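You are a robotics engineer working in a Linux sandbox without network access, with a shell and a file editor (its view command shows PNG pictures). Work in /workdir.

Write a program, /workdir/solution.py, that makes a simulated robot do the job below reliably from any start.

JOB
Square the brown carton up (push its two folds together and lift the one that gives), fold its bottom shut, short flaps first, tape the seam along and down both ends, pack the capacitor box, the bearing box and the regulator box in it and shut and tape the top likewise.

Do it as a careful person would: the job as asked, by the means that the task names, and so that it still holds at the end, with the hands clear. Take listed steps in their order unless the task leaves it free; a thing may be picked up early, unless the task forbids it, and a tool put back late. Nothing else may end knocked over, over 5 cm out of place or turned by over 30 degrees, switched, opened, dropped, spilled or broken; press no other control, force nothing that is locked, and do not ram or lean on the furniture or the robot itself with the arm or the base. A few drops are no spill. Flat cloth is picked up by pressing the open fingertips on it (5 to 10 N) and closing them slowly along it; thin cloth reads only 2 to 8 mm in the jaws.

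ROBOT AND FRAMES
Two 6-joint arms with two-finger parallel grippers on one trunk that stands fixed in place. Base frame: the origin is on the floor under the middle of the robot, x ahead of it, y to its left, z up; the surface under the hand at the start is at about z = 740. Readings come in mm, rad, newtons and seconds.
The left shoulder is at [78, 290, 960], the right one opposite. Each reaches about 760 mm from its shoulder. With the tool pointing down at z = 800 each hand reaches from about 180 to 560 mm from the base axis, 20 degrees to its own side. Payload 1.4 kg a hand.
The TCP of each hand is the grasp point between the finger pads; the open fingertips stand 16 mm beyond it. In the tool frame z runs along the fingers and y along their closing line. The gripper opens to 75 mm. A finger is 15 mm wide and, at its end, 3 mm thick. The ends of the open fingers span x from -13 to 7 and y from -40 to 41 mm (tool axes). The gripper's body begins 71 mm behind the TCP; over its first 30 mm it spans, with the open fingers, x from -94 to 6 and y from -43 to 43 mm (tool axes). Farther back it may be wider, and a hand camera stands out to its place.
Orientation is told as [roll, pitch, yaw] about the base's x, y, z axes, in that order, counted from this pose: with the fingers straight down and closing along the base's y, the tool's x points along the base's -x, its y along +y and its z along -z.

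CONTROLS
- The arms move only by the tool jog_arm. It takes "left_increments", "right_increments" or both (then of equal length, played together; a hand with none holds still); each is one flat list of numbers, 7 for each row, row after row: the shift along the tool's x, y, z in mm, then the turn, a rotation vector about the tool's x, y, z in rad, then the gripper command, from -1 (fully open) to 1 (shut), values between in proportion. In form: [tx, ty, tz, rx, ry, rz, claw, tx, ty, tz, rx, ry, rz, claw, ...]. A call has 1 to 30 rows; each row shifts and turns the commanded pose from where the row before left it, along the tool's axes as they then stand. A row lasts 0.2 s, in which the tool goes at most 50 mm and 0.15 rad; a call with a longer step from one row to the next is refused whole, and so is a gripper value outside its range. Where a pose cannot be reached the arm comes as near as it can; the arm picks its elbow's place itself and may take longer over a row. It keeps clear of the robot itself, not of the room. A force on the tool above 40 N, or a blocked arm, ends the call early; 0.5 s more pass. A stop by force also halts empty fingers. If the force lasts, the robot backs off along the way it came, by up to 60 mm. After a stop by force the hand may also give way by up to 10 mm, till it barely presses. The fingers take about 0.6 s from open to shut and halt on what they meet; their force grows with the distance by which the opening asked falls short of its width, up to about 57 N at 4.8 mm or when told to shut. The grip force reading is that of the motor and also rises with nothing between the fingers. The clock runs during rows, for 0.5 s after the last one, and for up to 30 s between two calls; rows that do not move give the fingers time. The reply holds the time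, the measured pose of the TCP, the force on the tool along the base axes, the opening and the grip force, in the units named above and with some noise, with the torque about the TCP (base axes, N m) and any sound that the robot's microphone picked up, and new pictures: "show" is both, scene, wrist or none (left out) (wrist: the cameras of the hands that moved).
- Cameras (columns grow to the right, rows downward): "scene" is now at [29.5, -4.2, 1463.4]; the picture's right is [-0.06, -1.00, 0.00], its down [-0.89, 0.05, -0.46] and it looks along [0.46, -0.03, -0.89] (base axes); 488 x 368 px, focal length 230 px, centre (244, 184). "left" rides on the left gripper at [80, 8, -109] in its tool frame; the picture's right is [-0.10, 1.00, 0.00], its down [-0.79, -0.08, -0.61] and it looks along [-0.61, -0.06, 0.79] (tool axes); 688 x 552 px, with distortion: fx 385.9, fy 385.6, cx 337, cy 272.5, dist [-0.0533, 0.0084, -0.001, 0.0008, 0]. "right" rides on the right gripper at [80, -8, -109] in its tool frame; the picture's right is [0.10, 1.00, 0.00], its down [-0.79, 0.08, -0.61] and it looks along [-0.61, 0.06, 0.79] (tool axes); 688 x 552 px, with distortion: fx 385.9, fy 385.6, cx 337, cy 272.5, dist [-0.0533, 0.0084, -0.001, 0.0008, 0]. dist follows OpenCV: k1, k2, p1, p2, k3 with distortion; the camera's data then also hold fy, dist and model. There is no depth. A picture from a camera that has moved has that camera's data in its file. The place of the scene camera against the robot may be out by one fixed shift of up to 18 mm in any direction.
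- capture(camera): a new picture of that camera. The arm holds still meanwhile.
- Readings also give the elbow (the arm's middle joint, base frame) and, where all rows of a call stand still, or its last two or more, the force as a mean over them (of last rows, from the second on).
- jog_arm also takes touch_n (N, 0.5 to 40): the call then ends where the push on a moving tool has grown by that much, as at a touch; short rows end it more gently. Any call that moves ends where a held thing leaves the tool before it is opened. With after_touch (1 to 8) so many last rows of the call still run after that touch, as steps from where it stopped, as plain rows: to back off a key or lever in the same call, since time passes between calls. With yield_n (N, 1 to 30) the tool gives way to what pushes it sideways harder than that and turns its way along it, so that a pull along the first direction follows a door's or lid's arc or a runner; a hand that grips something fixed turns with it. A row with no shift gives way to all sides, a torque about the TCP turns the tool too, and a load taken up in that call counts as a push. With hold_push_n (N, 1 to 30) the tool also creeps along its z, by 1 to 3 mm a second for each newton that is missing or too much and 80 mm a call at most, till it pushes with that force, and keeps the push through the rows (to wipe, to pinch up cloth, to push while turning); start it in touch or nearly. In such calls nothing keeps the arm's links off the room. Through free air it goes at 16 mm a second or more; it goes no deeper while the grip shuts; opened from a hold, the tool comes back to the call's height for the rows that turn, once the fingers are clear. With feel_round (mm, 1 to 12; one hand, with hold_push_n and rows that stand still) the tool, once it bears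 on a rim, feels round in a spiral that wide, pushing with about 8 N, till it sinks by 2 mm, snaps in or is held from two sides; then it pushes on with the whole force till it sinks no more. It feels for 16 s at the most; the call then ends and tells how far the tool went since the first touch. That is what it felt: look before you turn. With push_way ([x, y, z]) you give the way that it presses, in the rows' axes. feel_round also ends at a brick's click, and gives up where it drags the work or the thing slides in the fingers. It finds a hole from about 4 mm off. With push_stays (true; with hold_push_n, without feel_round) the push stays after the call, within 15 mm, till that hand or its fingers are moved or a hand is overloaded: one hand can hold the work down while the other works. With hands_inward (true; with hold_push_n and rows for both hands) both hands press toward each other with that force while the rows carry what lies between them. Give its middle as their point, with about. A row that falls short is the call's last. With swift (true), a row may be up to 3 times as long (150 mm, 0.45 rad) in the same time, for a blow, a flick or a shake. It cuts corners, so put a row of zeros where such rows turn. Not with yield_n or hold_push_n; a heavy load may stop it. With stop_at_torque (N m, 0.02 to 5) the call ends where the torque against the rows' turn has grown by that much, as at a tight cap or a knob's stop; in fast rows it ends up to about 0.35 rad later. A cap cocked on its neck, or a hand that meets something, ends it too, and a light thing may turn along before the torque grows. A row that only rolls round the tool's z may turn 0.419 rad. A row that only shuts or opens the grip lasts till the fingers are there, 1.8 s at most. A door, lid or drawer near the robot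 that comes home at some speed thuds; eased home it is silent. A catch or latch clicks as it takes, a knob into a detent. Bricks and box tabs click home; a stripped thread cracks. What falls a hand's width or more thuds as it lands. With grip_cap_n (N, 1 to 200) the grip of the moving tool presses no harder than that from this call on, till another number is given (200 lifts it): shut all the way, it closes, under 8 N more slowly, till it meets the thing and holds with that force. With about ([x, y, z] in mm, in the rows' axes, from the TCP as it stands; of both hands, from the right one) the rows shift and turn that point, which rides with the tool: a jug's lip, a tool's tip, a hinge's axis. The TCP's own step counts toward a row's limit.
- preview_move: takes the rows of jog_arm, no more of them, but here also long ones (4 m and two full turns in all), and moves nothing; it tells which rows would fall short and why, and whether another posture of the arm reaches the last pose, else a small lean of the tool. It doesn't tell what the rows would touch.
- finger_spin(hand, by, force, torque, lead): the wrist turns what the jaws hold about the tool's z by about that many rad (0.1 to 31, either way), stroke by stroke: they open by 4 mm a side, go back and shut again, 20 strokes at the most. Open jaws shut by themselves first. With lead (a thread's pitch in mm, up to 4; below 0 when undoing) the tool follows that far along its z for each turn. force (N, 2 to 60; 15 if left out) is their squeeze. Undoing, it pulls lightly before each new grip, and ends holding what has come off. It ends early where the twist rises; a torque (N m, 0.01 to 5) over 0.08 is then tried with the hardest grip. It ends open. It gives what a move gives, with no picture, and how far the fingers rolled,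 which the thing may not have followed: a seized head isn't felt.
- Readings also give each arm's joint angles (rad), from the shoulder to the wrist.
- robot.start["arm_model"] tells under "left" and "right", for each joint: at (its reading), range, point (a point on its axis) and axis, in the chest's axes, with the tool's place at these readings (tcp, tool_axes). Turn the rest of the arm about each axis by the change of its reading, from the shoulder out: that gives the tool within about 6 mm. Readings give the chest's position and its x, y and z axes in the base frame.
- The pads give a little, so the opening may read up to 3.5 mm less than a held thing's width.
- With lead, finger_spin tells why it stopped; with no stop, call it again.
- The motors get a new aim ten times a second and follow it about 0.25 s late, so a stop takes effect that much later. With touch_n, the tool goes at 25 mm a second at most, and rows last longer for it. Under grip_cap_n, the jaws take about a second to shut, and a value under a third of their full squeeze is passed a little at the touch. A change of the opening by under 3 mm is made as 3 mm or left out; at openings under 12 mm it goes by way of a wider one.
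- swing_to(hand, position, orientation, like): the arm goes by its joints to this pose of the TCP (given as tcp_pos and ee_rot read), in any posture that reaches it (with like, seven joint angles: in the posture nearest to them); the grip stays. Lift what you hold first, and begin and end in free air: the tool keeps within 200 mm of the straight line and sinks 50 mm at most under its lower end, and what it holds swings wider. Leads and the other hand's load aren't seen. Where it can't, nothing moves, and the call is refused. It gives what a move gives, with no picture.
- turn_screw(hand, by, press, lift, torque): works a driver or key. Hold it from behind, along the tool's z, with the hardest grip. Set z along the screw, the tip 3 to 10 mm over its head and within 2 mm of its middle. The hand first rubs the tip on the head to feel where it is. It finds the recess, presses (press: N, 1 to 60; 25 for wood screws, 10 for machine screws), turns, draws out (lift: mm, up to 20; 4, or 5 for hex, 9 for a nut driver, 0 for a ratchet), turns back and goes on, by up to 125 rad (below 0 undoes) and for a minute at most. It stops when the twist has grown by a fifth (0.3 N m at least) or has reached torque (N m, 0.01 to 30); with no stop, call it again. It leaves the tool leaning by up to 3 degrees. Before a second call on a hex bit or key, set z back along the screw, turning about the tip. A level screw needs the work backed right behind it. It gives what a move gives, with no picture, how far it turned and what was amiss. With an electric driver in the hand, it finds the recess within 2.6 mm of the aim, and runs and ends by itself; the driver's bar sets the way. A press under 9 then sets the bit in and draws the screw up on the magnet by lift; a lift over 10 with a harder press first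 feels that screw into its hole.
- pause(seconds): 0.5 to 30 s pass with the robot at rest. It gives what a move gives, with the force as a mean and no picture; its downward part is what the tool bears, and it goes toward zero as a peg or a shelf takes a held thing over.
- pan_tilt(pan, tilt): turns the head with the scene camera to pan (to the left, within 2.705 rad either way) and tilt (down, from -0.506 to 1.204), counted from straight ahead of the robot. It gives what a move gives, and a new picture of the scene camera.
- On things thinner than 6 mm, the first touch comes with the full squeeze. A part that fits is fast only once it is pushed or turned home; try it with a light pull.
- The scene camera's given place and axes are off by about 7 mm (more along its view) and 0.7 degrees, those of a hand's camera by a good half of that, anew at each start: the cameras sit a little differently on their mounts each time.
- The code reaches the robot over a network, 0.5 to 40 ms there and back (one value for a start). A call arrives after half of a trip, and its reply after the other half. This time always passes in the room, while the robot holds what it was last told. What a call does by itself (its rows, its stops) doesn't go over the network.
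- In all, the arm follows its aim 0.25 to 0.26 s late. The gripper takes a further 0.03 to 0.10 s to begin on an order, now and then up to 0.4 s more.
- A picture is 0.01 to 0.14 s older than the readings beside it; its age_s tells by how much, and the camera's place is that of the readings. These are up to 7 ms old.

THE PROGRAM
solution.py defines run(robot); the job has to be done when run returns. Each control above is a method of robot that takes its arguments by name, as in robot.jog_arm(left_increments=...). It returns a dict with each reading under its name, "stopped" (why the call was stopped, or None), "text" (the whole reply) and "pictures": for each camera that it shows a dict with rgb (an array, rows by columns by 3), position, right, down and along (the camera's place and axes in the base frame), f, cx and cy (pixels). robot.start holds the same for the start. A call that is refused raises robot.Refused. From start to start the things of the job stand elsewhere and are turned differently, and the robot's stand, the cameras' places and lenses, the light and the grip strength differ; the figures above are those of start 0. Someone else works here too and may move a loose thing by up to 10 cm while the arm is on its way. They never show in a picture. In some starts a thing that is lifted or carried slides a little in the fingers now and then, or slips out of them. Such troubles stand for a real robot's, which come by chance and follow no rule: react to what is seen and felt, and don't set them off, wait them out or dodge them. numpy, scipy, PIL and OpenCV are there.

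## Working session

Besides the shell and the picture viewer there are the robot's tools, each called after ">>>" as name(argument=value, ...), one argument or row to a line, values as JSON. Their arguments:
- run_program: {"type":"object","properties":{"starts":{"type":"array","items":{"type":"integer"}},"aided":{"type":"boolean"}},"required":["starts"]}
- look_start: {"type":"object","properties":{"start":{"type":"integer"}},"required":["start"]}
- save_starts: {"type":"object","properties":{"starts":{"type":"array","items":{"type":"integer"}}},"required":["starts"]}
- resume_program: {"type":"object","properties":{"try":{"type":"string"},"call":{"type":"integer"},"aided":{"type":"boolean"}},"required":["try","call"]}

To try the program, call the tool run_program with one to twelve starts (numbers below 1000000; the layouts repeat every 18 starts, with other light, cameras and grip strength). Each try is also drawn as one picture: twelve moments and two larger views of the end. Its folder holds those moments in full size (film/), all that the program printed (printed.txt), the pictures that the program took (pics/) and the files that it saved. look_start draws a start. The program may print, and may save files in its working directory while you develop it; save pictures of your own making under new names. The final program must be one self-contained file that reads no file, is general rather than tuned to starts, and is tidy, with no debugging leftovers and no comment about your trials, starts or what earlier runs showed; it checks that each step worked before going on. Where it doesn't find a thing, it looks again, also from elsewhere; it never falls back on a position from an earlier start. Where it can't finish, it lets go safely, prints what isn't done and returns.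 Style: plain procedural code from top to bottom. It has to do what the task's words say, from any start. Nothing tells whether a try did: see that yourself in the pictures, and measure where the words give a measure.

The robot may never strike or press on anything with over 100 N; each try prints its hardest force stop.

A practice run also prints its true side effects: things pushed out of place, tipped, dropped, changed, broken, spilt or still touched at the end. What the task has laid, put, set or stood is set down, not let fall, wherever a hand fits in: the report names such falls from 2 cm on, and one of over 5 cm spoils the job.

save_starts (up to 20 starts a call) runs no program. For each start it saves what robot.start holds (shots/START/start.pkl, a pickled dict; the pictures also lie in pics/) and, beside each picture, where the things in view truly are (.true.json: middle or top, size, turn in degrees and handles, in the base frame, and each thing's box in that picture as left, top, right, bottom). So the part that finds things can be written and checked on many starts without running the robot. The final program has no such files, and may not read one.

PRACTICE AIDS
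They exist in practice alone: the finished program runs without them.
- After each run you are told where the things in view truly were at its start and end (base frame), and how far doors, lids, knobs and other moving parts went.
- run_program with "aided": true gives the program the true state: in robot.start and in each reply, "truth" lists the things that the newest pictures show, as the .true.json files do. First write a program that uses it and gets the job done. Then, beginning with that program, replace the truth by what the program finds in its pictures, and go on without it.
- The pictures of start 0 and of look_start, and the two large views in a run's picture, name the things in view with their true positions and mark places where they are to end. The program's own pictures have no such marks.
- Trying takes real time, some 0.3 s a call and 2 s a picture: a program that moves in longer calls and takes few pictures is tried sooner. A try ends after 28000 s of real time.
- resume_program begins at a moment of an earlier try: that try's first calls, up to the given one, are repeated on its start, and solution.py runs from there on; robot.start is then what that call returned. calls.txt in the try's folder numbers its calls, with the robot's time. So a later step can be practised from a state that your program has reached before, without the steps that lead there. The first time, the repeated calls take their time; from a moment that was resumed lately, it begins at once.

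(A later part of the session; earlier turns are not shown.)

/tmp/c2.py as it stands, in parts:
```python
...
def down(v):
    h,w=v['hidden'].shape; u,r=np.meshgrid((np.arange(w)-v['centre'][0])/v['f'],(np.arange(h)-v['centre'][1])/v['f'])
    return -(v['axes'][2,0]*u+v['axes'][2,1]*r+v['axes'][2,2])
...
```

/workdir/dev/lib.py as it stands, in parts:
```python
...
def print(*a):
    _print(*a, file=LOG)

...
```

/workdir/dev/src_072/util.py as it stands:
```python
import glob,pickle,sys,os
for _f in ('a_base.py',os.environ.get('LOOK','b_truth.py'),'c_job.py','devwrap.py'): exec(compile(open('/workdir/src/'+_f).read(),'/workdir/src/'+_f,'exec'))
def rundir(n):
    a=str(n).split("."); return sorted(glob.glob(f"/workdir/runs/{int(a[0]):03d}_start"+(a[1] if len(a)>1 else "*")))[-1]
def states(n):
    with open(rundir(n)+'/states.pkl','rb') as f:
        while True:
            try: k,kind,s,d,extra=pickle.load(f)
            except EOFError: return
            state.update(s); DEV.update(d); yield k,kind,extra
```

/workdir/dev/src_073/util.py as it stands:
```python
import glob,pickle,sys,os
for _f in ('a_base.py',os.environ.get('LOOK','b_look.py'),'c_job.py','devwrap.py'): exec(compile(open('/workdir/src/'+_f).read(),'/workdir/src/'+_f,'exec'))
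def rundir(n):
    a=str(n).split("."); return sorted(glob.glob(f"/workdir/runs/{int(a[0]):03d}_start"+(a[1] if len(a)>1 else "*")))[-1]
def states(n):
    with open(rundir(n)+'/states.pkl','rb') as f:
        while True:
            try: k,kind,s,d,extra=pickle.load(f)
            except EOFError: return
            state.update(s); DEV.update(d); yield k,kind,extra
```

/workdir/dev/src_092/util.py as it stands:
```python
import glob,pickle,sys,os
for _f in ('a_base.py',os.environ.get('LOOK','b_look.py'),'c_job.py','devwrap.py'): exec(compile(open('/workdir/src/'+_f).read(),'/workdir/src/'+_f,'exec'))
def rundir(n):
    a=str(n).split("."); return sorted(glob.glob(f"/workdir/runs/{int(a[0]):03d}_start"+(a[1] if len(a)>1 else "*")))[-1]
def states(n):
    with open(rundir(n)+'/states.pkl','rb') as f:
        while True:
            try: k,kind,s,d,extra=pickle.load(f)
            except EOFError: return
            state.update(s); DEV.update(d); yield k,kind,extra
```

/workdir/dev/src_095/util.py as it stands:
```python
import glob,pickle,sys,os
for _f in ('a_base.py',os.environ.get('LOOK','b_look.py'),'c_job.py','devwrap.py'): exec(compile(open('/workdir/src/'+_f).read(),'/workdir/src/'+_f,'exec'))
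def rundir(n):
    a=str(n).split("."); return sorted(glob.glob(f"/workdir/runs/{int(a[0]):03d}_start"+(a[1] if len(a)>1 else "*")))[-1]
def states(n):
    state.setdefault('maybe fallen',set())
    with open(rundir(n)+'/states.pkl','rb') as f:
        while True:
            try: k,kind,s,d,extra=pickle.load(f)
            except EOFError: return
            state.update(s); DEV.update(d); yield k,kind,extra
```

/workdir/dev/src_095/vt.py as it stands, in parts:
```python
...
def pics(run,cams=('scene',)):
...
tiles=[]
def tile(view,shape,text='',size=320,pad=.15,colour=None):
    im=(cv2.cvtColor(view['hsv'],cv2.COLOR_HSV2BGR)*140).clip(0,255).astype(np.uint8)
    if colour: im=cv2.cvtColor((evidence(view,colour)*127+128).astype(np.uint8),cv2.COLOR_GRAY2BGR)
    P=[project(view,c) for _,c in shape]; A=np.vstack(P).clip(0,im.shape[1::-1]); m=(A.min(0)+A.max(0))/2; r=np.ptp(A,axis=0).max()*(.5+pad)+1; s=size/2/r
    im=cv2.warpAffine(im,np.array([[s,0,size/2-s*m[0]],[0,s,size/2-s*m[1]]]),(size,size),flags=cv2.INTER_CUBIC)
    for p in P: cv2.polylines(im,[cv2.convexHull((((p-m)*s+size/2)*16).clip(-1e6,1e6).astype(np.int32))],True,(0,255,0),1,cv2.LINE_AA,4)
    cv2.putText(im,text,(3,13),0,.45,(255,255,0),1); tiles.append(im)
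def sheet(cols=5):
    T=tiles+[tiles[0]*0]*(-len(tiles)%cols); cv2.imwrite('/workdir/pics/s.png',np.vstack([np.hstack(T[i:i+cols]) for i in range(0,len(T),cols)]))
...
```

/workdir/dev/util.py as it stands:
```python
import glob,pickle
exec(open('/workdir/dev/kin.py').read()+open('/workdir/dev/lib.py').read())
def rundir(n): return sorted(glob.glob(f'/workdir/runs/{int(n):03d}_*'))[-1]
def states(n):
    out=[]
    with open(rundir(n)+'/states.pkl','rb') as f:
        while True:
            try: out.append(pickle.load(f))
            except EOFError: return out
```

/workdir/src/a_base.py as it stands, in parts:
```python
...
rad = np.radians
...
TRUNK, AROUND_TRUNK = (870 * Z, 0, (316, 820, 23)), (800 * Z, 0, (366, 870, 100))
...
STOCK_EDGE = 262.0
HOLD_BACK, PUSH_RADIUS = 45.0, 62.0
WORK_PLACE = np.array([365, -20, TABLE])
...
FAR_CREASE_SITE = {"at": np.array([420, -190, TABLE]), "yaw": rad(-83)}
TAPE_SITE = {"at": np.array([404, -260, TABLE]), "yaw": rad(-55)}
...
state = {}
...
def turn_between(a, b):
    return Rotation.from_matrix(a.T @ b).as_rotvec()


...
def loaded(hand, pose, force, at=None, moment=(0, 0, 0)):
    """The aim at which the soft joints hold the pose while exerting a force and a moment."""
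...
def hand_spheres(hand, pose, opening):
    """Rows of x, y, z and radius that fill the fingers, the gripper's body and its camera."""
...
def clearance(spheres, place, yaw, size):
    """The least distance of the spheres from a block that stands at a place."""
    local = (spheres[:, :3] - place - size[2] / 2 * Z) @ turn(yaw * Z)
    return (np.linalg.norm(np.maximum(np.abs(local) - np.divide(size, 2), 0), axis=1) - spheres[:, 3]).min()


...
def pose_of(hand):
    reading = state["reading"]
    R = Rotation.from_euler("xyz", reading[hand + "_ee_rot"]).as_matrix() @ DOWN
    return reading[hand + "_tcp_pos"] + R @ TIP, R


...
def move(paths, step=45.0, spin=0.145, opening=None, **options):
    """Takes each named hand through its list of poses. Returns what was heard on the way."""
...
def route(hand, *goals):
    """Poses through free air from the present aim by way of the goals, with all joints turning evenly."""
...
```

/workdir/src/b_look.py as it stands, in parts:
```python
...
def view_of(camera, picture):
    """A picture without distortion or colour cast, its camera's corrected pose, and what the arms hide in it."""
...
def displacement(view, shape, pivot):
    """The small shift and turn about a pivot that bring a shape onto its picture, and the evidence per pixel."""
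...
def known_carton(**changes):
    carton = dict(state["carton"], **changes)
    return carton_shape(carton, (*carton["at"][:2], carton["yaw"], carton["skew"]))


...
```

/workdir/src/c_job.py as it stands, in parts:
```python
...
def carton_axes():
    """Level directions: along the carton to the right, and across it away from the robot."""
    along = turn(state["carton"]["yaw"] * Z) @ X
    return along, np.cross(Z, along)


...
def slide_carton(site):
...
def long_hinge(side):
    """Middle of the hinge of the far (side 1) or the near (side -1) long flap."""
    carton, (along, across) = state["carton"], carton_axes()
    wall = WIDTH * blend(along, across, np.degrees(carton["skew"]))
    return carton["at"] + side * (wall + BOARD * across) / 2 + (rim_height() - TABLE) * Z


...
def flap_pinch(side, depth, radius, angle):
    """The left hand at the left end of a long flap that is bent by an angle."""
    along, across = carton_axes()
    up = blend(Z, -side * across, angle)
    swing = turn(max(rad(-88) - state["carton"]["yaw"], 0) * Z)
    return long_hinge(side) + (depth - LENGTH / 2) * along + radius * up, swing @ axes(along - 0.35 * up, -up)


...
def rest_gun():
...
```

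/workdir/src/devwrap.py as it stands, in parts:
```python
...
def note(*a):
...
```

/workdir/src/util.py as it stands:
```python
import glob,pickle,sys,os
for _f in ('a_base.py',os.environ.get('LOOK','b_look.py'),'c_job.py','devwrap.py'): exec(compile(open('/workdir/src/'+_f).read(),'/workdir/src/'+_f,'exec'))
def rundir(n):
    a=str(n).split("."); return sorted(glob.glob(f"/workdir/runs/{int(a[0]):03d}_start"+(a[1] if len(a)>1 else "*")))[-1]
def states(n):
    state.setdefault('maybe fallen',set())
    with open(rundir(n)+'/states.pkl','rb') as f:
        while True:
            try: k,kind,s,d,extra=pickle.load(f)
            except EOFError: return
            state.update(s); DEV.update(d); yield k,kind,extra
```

```bash
cd /workdir; for r in 083 084 085 086 087 088 089 093 095 101; do ./l $r 2>/dev/null | awk '/^####/{r=$2} /== /{s=$5 " " $10} / rolled /{n++; match($0,/\[[^]]*\]/); split(substr($0,RSTART+1,RLENGTH-2),a," "); e=sqrt(a[1]^2+a[2]^2+a[3]^2); if (e>7.5) print r,s,substr($0,1,120)} END{print n}'; done; cat > /tmp/k.py <<'E'
exec(open('/workdir/src/util.py').read())
state['carton']=dict(stance='upright',skew=rad(87),floor=True,**TAPE_SITE); along=carton_axes()[0]
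for d,r in ((19,58),(13,48),(13,58),(7,58),(19,48),(32,58),(-30,60)):
    print(d,r,[round(clearance(hand_spheres('left',loaded('left',flap_pinch(-1,d,r,a),-7*Z,long_hinge(-1)-30*along,-min(a/40,.35)*along),0),*TRUNK)) for a in (0,10,20,35,50,65,82)],round(clearance(hand_spheres('left',flap_pinch(-1,d,r,-15),0),*TRUNK)))
E
python3 /tmp/k.py
```

```text
26
24
087_start55 near top  455 rolled [6.8 -6.1 9.5] | w=87 tb=54 tf=46 tl=91 tr=96 [435 -278 834] yaw -49 tilt [11 68 19] cap [-2 -29 -56] 2/24 r
20
23
20
34
34
101_start84 near top  509 rolled [5.4 -4.8 8.9] | w=87 tb=53 tf=48 tl=91 tr=95 [418 -281 826] yaw -53 tilt [11 74 12] cap [1 -29 -52] -4/18 r
40
19 58 [24, 37, 40, 46, 52, 58, 65] 26
13 48 [20, 32, 45, 49, 53, 56, 61] 26
13 58 [20, 33, 38, 44, 49, 56, 63] 22
7 58 [17, 30, 37, 42, 47, 54, 61] 19
19 48 [24, 35, 47, 51, 54, 58, 63] 29
32 58 [32, 43, 45, 50, 57, 63, 71] 33
-30 60 [-5, 8, 21, 33, 39, 44, 50] -3
```

```bash
cd /workdir/src; ./sub c_job.py <<'E'
def roll_long_flap(side, pinch):
...
    note("rolled"
===>
def roll_long_flap(side, depth, radius):
    """Slides the carton by the pinched flap and rolls that over its hinge, or back up where it does not go down."""
    carton, pinch = state["carton"], partial(flap_pinch, side, depth, radius)
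    state["holding"].add("left")
    carton.update(FAR_CREASE_SITE if side > 0 else TAPE_SITE)
    along = carton_axes()[0]
    carton["at"] = carton["at"] + max(PINCH_DEPTH - depth, 0) * along
    move({"left": [pinch(2)]}, step=20, spin=0.08)
    move({"left": [loaded("left", pinch(angle), -7 * Z, long_hinge(side) - 30 * along, side * min(angle / 40, 0.35) * along)
                   for angle in (3, 3, 10, 20, 35, 50, 65, 82)]}, step=10, spin=0.1)
    note("rolled"
=====
        return
    move({"left": route("left", flap_pinch(side, -40, 100, 0))
===>
        return
    if clearance(hand_spheres("left", flap_pinch(side, -30, 60, 0), 45), *TRUNK) < 25:
        rest_gun()
        slide_carton(FAR_CREASE_SITE)
    move({"left": route("left", flap_pinch(side, -40, 100, 0))
=====
    depth, radius = 19, 58
===>
    depth, radius = PINCH_DEPTH, 58
=====
roll_long_flap(side, partial(flap_pinch, side, depth, radius))
===>
roll_long_flap(side, depth, radius)
E
sed -i 's/^HOLD_BACK, PUSH_RADIUS = 45.0, 62.0/HOLD_BACK, PUSH_RADIUS, PINCH_DEPTH = 45.0, 62.0, 19.0/' a_base.py; cd ..; ./l 101.83 | sed -n '/== tape the top/,/does not run/p' | sed 's/w=87 //; s/tl=.. tr=.. //; s/ cap .* roller/ roller/; s/ reg .* roller/ roller/' | cut -c1-170 | head -64;  ./l 101.83 | grep -A1 "offset carton left" | sed -n '/^ 22/,/^ 25/p' | cut -c1-120
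```

```text
 565 == tape the top t=859 real=794 | tb=43 tf=46 [432 -263 792] yaw -55
 569 offset carton left [-4 -2 20] [-11 4 0] 0.81 [432 -264]
 575 pressed [-9.1 4.9 7.5] | tb=46 tf=67 [429 -266 792] yaw -53
 578 sighted 0.54 | tb=46 tf=67 [429 -266 792] yaw -53 roller [159 1 7] lean -8 true [154 -3 17]
 579 roll [155 -58 -10 0 0] [-4 -3 -10] [429 -266] roller [160 9 -44] lean -9 true [157 4 -33]
 580 roll [155 -58 -10 0 0] [-4 -4 -11] [429 -266] roller [154 5 -58] lean -9 true [149 -0 -47]
 581 roll [120 -58 -10 -4 0] [-4 -4 -6] heard: rip [429 -266] roller [128 6 -64] lean -8 true [127 -0 -54]
 582 roll [120 -58 -10 -4 0] [-4 -5 -3] heard: rip [429 -266] roller [128 5 -63] lean -8 true [127 -0 -53]
 ## 583 ['heard: snap, rip']
 583 roll [121 -40 -10 -6 0] [-4 -5 -2] heard: snap, rip [429 -266] roller [124 4 -43] lean -10 true [126 -1 -32]
 584 roll [121 -18 -6 -2 0] [-4 -5 -2] heard: rip [429 -266] roller [130 4 -18] lean -5 true [127 -1 -8]
 585 roll [121 -12 -4 -2 0] [-4 -5 -4] [429 -266] roller [129 5 -9] lean -3 true [127 -1 -1]
 586 roll [119 -6 -4 -2 0] [-4 -6 -6] [429 -266] roller [123 6 -4] lean -4 true [121 -0 6]
 587 roll [117 0 -4 -2 0] [-4 -5 -5] [429 -266] roller [111 3 -2] lean -5 true [106 -3 9]
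 588 roll [115 6 -4 -2 0] [-4 -4 0] [429 -266] roller [110 1 -2] lean -5 true [108 -4 8]
 589 roll [115 6 -4 -2 0] [-4 -2 3] [429 -266] roller [111 -1 2] lean -6 true [109 -7 12]
 590 roll [113 12 -4 -2 0] [-4 1 8] [429 -266] roller [110 -5 4] lean -6 true [106 -10 14]
 591 roll [113 12 -4 -2 0] [-4 5 11] [429 -266] roller [110 -8 6] lean -6 true [106 -14 16]
 592 roll [113 12 -4 -2 0] [-4 9 15] [429 -266] roller [110 -8 6] lean -6 true [107 -13 15]
 593 roll [111 18 -4 -2 0] [-4 13 16] [432 -264] roller [110 -12 13] lean -6 true [107 -18 23]
 594 roll [111 18 -4 -2 0] [-4 10 9] [437 -261] roller [89 1 16] lean -8 true [83 -6 27]
 595 roll [111 18 -4 -2 0] [-4 6 2] [437 -261] roller [87 5 18] lean -8 true [82 0 29]
 596 roll [99 26 -3 0 6] [-4 7 2] [438 -260] roller [100 -9 6] lean -3 true [94 -12 17]
 597 roll [86 26 -3 0 6] [-4 8 2] [438 -260] roller [90 -9 4] lean -3 true [83 -13 16]
 598 roll [70 16 -1 -1 7] [-4 8 2] [439 -259] roller [86 -8 -1] lean 1 true [83 -14 9]
 599 roll [35 16 0 -1 10] [-4 8 2] [439 -259] roller [89 -9 -3] lean 7 true [85 -12 8]
 603 roll [0 -1 4 -1 7] [-4 8 2] [429 -233] roller [49 -12 -3] lean 7 true [44 -22 8]
 ## 604 ['heard: snap']
 604 roll [-30 -1 9 -1 7] [-4 7 2] heard: snap [429 -233] roller [-5 -13 -5] lean 9 true [-10 -23 6]
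 605 roll [-52 -1 14 -0 7] [-4 6 2] [429 -233] roller [-21 -17 -5] lean 14 true [-28 -27 5]
 606 roll [-58 -1 28 0 7] [-4 6 2] [429 -233] roller [-28 -19 -4] lean 28 true [-39 -28 2]
 607 roll [-63 -1 41 0 7] [-4 4 2] [429 -233] roller [-39 -16 -1] lean 40 true [-49 -24 3]
 608 roll [-68 -1 54 0 7] [-4 -1 2] [429 -233] roller [-47 -8 10] lean 52 true [-57 -17 11]
 609 roll [-68 -1 54 0 7] [-4 -6 2] [429 -233] roller [-50 -7 10] lean 52 true [-62 -15 10]
 610 roll [-68 -1 54 0 7] [-4 -11 2] [429 -233] roller [-51 -8 11] lean 51 true [-62 -15 10]
 611 sighted roller [-57 -7] [-80 14] | w=88 tb=23 tf=90 [429 -233 792] yaw -59 roller [-51 -8 11] lean 51 true [-62 -16 11]
 612 roll [-68 11 54 0 7] [-4 -7 2] [429 -233] roller [-64 -13 8] lean 52 true [-75 -22 8]
 613 roll [-76 11 54 0 7] [-4 -4 2] [429 -233] roller [-69 -14 7] lean 53 true [-79 -21 7]
 614 roll [-76 11 54 0 7] [-4 -0 2] [429 -233] roller [-67 -14 7] lean 53 true [-80 -23 6]
 615 roll [-76 11 54 0 7] [-4 3 2] [429 -233] roller [-67 -13 7] lean 54 true [-79 -23 6]
 616 roll [-84 11 54 0 7] [-4 6 2] [429 -233] roller [-70 -13 6] lean 54 true [-79 -23 6]
 617 roll [-92 11 54 0 7] [-4 10 2] [429 -233] roller [-73 -14 5] lean 55 true [-83 -24 4]
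 618 roll [-100 11 54 0 7] [-4 13 2] [429 -233] roller [-79 -14 4] lean 55 true [-89 -24 4]
 619 roll [-108 11 54 0 7] [-4 16 2] [429 -233] roller [-85 -14 5] lean 56 true [-95 -25 4]
 620 roll [-116 11 54 0 7] [-4 19 2] [429 -234] roller [-90 -13 7] lean 56 true [-99 -22 6]
 621 roll [-124 11 54 0 7] [-4 20 2] [429 -234] roller [-97 -12 9] lean 56 true [-107 -22 8]
 622 roll [-132 11 54 0 7] [-4 16 2] [429 -233] roller [-134 2 -10] lean 51 true [-148 -7 -12]
 623 roll [-132 11 54 0 7] [-4 10 2] [429 -233] roller [-144 5 -14] lean 49 true [-155 -6 -15]
 624 roll [-132 11 54 0 7] [-4 5 2] [429 -233] roller [-148 2 -16] lean 49 true [-161 -7 -18]
 625 roll [-154 -18 60 0 0] [-0 -0 -3] [429 -233] roller [-152 -5 -12] lean 59 true [-163 -15 -15]
 626 roll [-154 -18 60 0 0] [-0 -2 -4] [429 -233] roller [-146 -9 -17] lean 59 true [-158 -19 -21]
 630 roll [-153 -18 60 3 0] [-0 4 -11] [428 -233] roller [-119 -25 -8] lean 64 true [-133 -33 -14]
 631 roll [-153 -18 60 3 0] [-0 10 -14] [428 -233] roller [-114 -24 -15] lean 64 true [-128 -33 -21]
 632 roll [-153 -18 60 3 0] [-0 14 -14] [428 -233] roller [-114 -19 -18] lean 64 true [-129 -26 -23]
 633 roll [-125 -20 60 7 0] [-0 11 -9] [428 -233] roller [-108 2 -28] lean 61 true [-126 -6 -35]
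 634 roll [-125 -20 60 7 0] [-0 8 -6] [428 -233] roller [-108 1 -25] lean 61 true [-126 -8 -31]
 635 roll [-116 -33 60 7 0] [-0 5 -7] [428 -233] roller [-107 3 -32] lean 59 true [-126 -5 -38]
 636 roll [-115 -47 60 7 0] [-0 2 -8] [428 -233] roller [-107 3 -46] lean 59 true [-126 -5 -52]
 637 roll [-117 -51 44 4 0] [-0 -1 -7] heard: rip [431 -235] roller [-112 4 -53] lean 45 true [-130 -6 -53]
 638 roll [-117 -54 36 4 0] [-0 -7 -11] [436 -238] roller [-127 17 -49] lean 35 true [-149 5 -47]
 639 roll [-117 -54 36 4 0] [-0 -14 -16] [436 -238] roller [-128 16 -47] lean 34 true [-147 4 -44]
 640 roll [-117 -54 36 4 0] [-0 -19 -21] [436 -238] roller [-129 14 -47] lean 35 true [-150 3 -45]
 641 roll [-117 -57 28 4 0] [-0 -28 -27] [436 -238] roller [-146 23 -47] lean 25 true [-166 9 -42]
 642 roll [-117 -57 28 4 0] [-0 -35 -32] [436 -238] roller [-142 16 -51] lean 25 true [-162 2 -46]
 226 offset carton left [-8 -9 17] [-4 4 5] 0.82 [406 -257]
 ## 232 ['stopped in row 3 (left hand): the held thing left the tool; the commanded pose is now the measured one']
--
 271 offset carton left [-4 -6 14] [-5 6 5] 0.82 [404 -257]
 277 pressed [-0.7 -3.3 3.4] | w=88 bb=90 bf=88 bl=95 br=90 tb=2 [402 -257 866] yaw -56
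--
 379 offset carton left [-3 -15 3] [-3 1 4] 0.72 [359 -14]
 383 down [3.1 -5.7 11.3] | w=87 [359 -14 792] yaw -90 cap [-2 -24 -26] -4/4
--
 396 offset carton left [-3 -15 3] [-3 1 3] 0.86 [359 -14]
 v capacitor box 399 f386 [-6 -20 3] (75, 36, 36)
--
 422 offset carton left [-3 -12 4] [-3 1 4] 0.67 [364 -13]
 427 down [3.9 -6 14.1] | w=87 [364 -13 792] yaw -91 cap [-1 -27 -57] 0/0 bea [-4 -23 9] -4/1
--
 440 offset carton left [-2 -15 3] [-3 1 3] 0.83 [364 -13]
 v capacitor box 443 f386 [-2 -24 4] (75, 36, 36)
--
 467 offset carton left [-1 -15 3] [-3 0 4] 0.52 [381 -8]
 470 down [1.7 -5.3 12 ] | w=87 [381 -8 792] yaw -95 cap [3 -28 -57] 0/3 reg [-2 -20 -9] -4/8 bea [-5 -34 48] -9/0
--
 512 offset carton left [-1 -6 -1] [-1 -3 -1] 0.69 [374 -21]
 526 folded left 171 5 | w=87 tb=-4 tl=172 tr=91 [372 -19 792] yaw -94 cap [0 -29 -57] -0/3 reg [-1 -24 -10] 1/3
--
 569 offset carton left [-4 -2 20] [-11 4 0] 0.81 [432 -264]
 575 pressed [-9.1 4.9 7.5] | w=87 tb=46 tf=67 tl=95 tr=91 [429 -266 792] yaw -53
--
 693 offset carton left [-4 1 22] [-12 5 1] 0.81 [406 -260]
 699 pressed [-8.8 -4.4 -3 ] | w=87 tb=40 tf=90 tl=95 tr=91 [402 -262 792] yaw -60
--
 802 offset carton left [-3 1 25] [-11 6 3] 0.84 [401 -267]
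 808 pressed [-10.6 -3.7 -5.6] | w=87 tb=35 tf=90 tl=95 tr=91 [398 -269 792] yaw -54
--
 911 offset carton left [-4 1 24] [-11 6 2] 0.83 [402 -266]
 917 pressed [-8.1 -5.7 -2.9] | w=88 tb=38 tf=90 tl=95 tr=91 [398 -268 792] yaw -55
```

```bash
cd /workdir; cd src; NODRY=1 ./mk; cd ..; cat > /tmp/v1.py <<'E'
exec(open('/workdir/src/vt.py').read())
for run,ks in (('101.83',(226,569,693)),):
  for k,c,p in pics(run,('left',)):
    if k in ks:
        v=view_of(c,p); sh=known_carton(); piv=pose_of('left')[0]
        s,t,share=displacement(v,sh,piv)
        sh2=[(co,piv+s+(x-piv)@t.T) for co,x in sh]
        tile(v,sh2,f'{run} {k}',size=520,pad=0)
        tile(v,sh2,f'{s.round()} {np.degrees(turn_between(np.eye(3),t)).round()}',size=520,colour='card',pad=0)
tiles[:]=tiles[::2]+tiles[1::2]
sheet(3)
E
python3 /tmp/v1.py
```

```text
(no output)
```

View /workdir/pics/s.png

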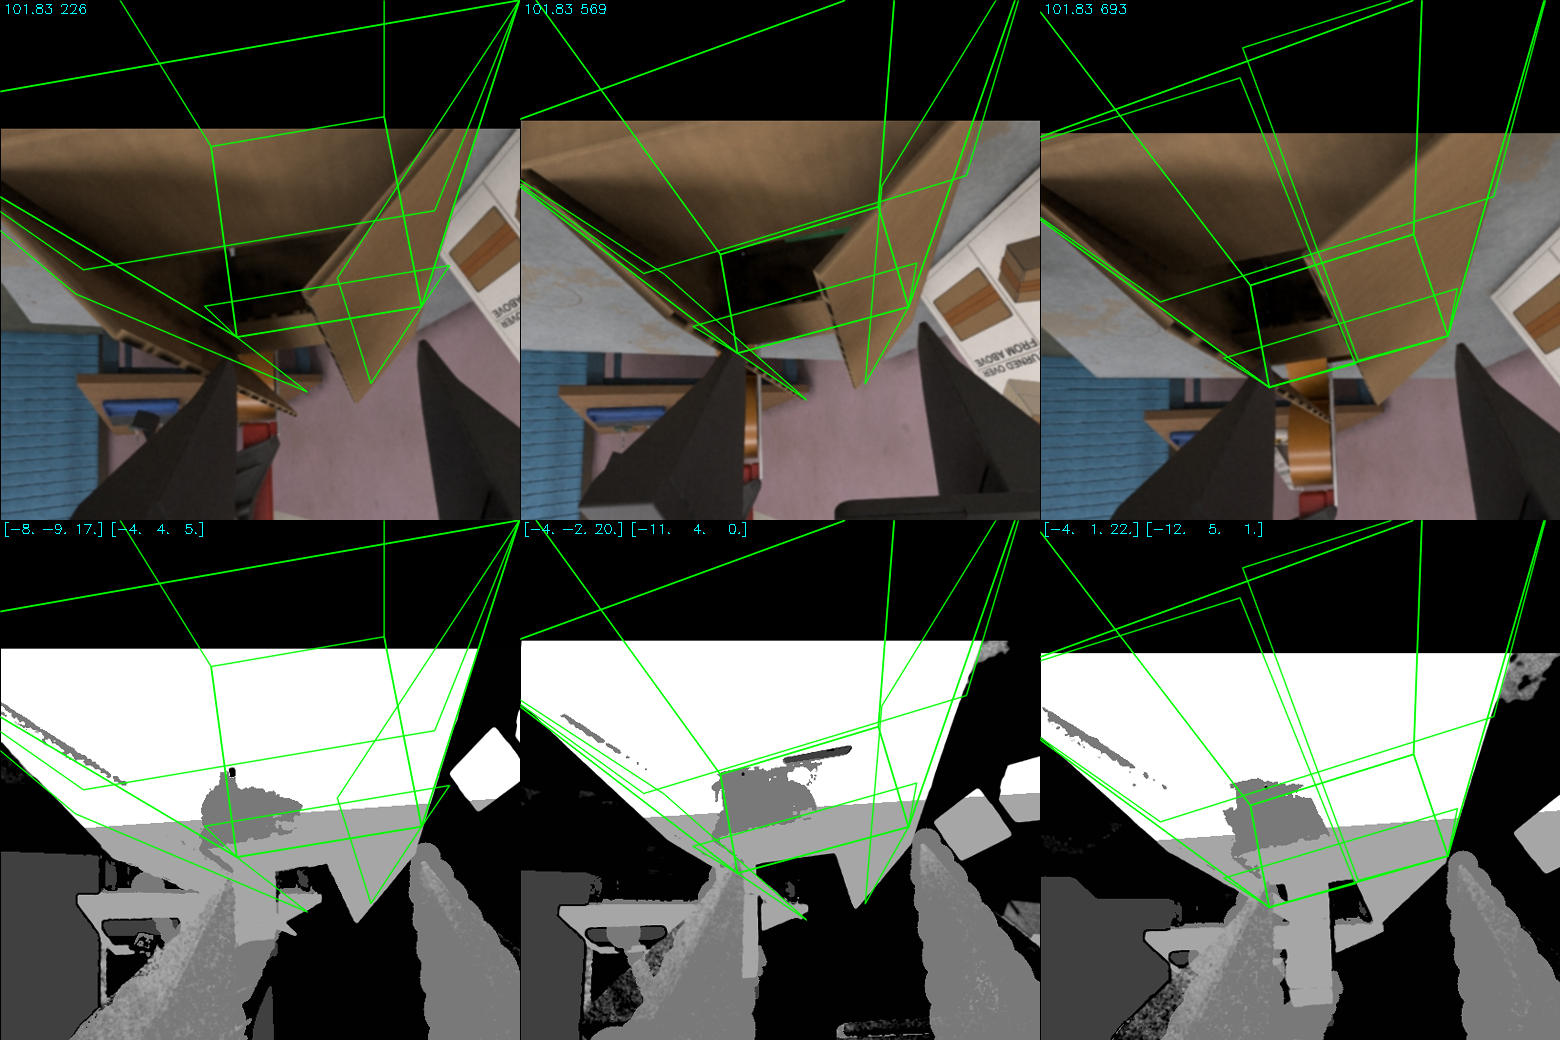

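```bash
cd /workdir/src; grep -n "^def \|^[A-Z_]* = " c_job.py b_look.py a_base.py | awk -F: '{printf "%s:%s:%s\n",$1,$2,substr($3,1,70)}' | head -220
```

```text
c_job.py:5:def carton_walls()
c_job.py:14:def box_grasp(name, like=None)
c_job.py:32:def above(hand, pose, height)
c_job.py:36:def at_carton(place, distance)
c_job.py:40:def clear_above(hand, pose, height)
c_job.py:45:def draw_nearer(name)
c_job.py:58:def take_box(name)
c_job.py:89:def release_box(spare)
c_job.py:96:def stock_place()
c_job.py:105:def stock_box()
c_job.py:123:def boxes_in_the_way(leeway)
c_job.py:129:def clear_work_place(leeway=0)
c_job.py:140:def carton_axes()
c_job.py:146:def poker(hand, point, along, lean, force=0 * Z)
c_job.py:152:def at_folds(middle, along, spare, height, force=0.0, press=0.0)
c_job.py:158:def together(*stations)
c_job.py:162:def slide_flat()
c_job.py:177:def square_up()
c_job.py:218:def stand_up(stance, goal, yaw)
c_job.py:255:def lead_carton(path, step, twist=0.0)
c_job.py:272:def slide_carton(site)
c_job.py:281:def carton_near(site, limit)
c_job.py:288:def rim_height()
c_job.py:293:def long_hinge(side)
c_job.py:300:def hold_near_flap(holder)
c_job.py:319:def fold_short_flap(holder, pusher, tilt)
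c_job.py:367:def fold_short_flaps()
c_job.py:380:def flap_pinch(side, depth, radius, angle)
c_job.py:388:def roll_long_flap(side, depth, radius)
c_job.py:407:def crease_long_flap(name)
c_job.py:437:def gun_grasp(place, yaw)
c_job.py:441:def gun_near(place, yaw)
c_job.py:445:def lead_gun(path)
c_job.py:458:def shift_gun(goal, goal_yaw)
c_job.py:474:def roll_gun_over()
c_job.py:485:def tip_gun(lower)
c_job.py:502:def bring_gun(site)
c_job.py:519:def carrying_gun(pose, force=0 * Z)
c_job.py:527:def gun_aim(roller, along, lean, force=0 * Z)
c_job.py:535:def gun_waiting(height=45)
c_job.py:539:def gun_spheres(pose)
c_job.py:545:def gun_rising(pose)
c_job.py:560:def take_gun()
c_job.py:575:def rest_gun()
c_job.py:588:def return_gun()
c_job.py:594:def seam_top()
c_job.py:598:def roller_at()
c_job.py:604:def roll(*stations)
c_job.py:623:def press_flaps()
c_job.py:647:def sight_gun()
c_job.py:658:def sight_roller()
c_job.py:677:def feel_far_wall()
c_job.py:684:def start_tape()
c_job.py:715:def hold_down(place, offset)
c_job.py:726:def finish_tape()
c_job.py:747:def cut_tape()
c_job.py:755:def tape_shown()
c_job.py:765:def withdraw_gun()
c_job.py:773:def tape_seam()
c_job.py:796:def lay_on_side()
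c_job.py:808:def in_carton(aside, height, lengthwise=4)
c_job.py:815:def enter_carton(level)
c_job.py:824:def leave_carton()
c_job.py:829:def lower_hand(aside, level, lengthwise)
c_job.py:839:def push_to_wall(side, edge, lengthwise)
c_job.py:848:def make_room(width)
c_job.py:865:def pack_box(name)
c_job.py:886:def shutting(side)
c_job.py:896:STEPS = [("find the things", survey),
c_job.py:908:def let_go()
c_job.py:931:def attempt(step, *arguments)
c_job.py:944:def begin(robot)
b_look.py:5:def view_of(camera, picture)
b_look.py:34:def look(camera, swing=0.0)
b_look.py:41:def project(view, points)
b_look.py:46:def point_at(view, pixel, height)
b_look.py:51:def sample(view, image, points)
b_look.py:57:def likeness(view, colour)
b_look.py:65:def evidence(view, colour)
b_look.py:80:def agreement(view, shape)
b_look.py:96:def fit(view, shape_of, guess, steps, stiffness=0.0)
b_look.py:113:def best_fit(view, kinds, steps, stiffness=0.0)
b_look.py:121:def displacement(view, shape, pivot)
b_look.py:130:def inside_table(place)
b_look.py:135:def patches(view, colour, height, least)
b_look.py:150:def prism(outline, low, high)
b_look.py:154:def disc(x, y, radius)
b_look.py:158:def box_shape(name, size, numbers)
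b_look.py:164:def fingertip_shape(pose, numbers)
b_look.py:169:def carton_shape(carton, numbers)
b_look.py:186:def known_carton(**changes)
b_look.py:192:GUN_PARTS = (("red", prism(itertools.product((-154, -29), (-28, -6)), 
b_look.py:200:def gun_shape(view, place, G)
b_look.py:205:def resting_gun(lie, numbers)
b_look.py:211:def resting_gun_shape(view, lie, numbers)
b_look.py:217:def find_table(view)
b_look.py:229:def calibrate_head_camera(before)
b_look.py:259:def more_and_more_views(hand)
b_look.py:271:def search(thing, find, hand="left")
b_look.py:279:def box_in(view, name)
b_look.py:290:def carton_in(view, **changes)
b_look.py:304:def gun_in(view)
b_look.py:318:def look_at_carton()
b_look.py:322:def confirm_carton()
b_look.py:331:def offset_in(view, hand, thing, shape, limit, pivot=0 * Z)
b_look.py:343:def carton_offset(hand, pivot=0 * Z)
b_look.py:347:def locate_boxes()
b_look.py:353:def sight_packed(names)
b_look.py:365:def locate_gun()
b_look.py:369:def gun_offset()
b_look.py:374:def survey()
a_base.py:16:TABLE = 740.0
a_base.py:18:SIDE = {"left"
a_base.py:19:DOWN = np.diag([-1.0, 1.0, -1.0])
a_base.py:20:AHEAD = np.array([[0.0, 0, 1], [0, 1, 0], [-1, 0, 0]])
a_base.py:21:TIP = 16 * Z
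a_base.py:22:JOINT_LOW = np.array([-2.583, -1.535, 0.035, -1.535, 0.035, -2.059])
a_base.py:23:JOINT_HIGH = np.array([3.019, 2.059, 3.054, 1.535, 3.106, 2.059])
a_base.py:24:JOINT_STIFFNESS = np.array([80.0, 80, 80, 10, 10, 10])
a_base.py:26:SHOULDER_PLATE = np.array([(165, 415, 882), (165, -415, 882), (-100, -
a_base.py:29:SHUT = dict.fromkeys(("near", "far", "left", "right"), 90.0)
a_base.py:31:BOXES = {"capacitor box"
a_base.py:32:PACKING_SIDE = {"capacitor box"
a_base.py:33:BOX_GRIP = 10
a_base.py:34:STOCK_EDGE = 262.0
a_base.py:36:WORK_PLACE = np.array([365, -20, TABLE])
a_base.py:37:TURNING_SITE = {"at"
a_base.py:38:FAR_CREASE_SITE = {"at"
a_base.py:39:TAPE_SITE = {"at"
a_base.py:40:PACK_YAW = rad(-72)
a_base.py:43:GUN_REST = np.array([385, -540, TABLE + GUN_HALF]), rad(30)
a_base.py:44:GUN_ROLLING_SITE = np.array([420, -500, TABLE + GUN_HALF]), rad(-29)
a_base.py:47:GUN_LIES = Rotation.from_euler("zx", ((0, 0), (6.4, 90), (0, 180), (-2
a_base.py:48:GUN_GRASP = np.array([-42.0, -17, -20]), Rotation.from_euler("xy", (18
a_base.py:51:COLOURS = {"card"
a_base.py:53:LIGHT_IN_CARTON = np.float32((1.09, 1, 0.84))
a_base.py:60:def vec(*values)
a_base.py:64:def unit(v)
a_base.py:68:def turn(rotation_vector)
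a_base.py:72:def turn_between(a, b)
a_base.py:76:def blend(a, b, degrees)
a_base.py:81:def axes(z, x)
a_base.py:87:def shifted(pose, shift)
a_base.py:91:def heading(R)
a_base.py:95:def wrapped(angle, period=2 * np.pi)
a_base.py:101:def arm_chain(hand, q)
a_base.py:115:def solve_arm(hand, pose)
a_base.py:135:def reachable(hand, pose, margin=0.08)
a_base.py:139:def leaned_into_reach(hand, pose, force=0 * Z)
a_base.py:149:def within_ranges(hand, pose)
a_base.py:156:def loaded(hand, pose, force, at=None, moment=(0, 0, 0))
a_base.py:166:def hand_spheres(hand, pose, opening)
a_base.py:180:def arm_spheres(hand, q, opening)
a_base.py:189:def clearance(spheres, place, yaw, size)
a_base.py:197:def ask(control, **arguments)
a_base.py:206:def pose_of(hand)
a_base.py:212:def gap_of(hand)
a_base.py:216:def cut_into_rows(paths, step, spin)
a_base.py:231:def increments(hand, poses)
a_base.py:238:def move(paths, step=45.0, spin=0.145, opening=None, **options)
a_base.py:262:def restore_aim(hand)
a_base.py:271:def route(hand, *goals)
a_base.py:284:def settle(hand, pose, tolerance=2.5)
a_base.py:293:def grip(hand, opening, **options)
a_base.py:298:def take_hold(hand, thing, width, force=200, leeway=8)
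a_base.py:303:def raised(hand, azimuth, reach)
a_base.py:308:def aside(hand)
a_base.py:313:def step_aside(*hands)
a_base.py:319:def require(condition, failure)
```

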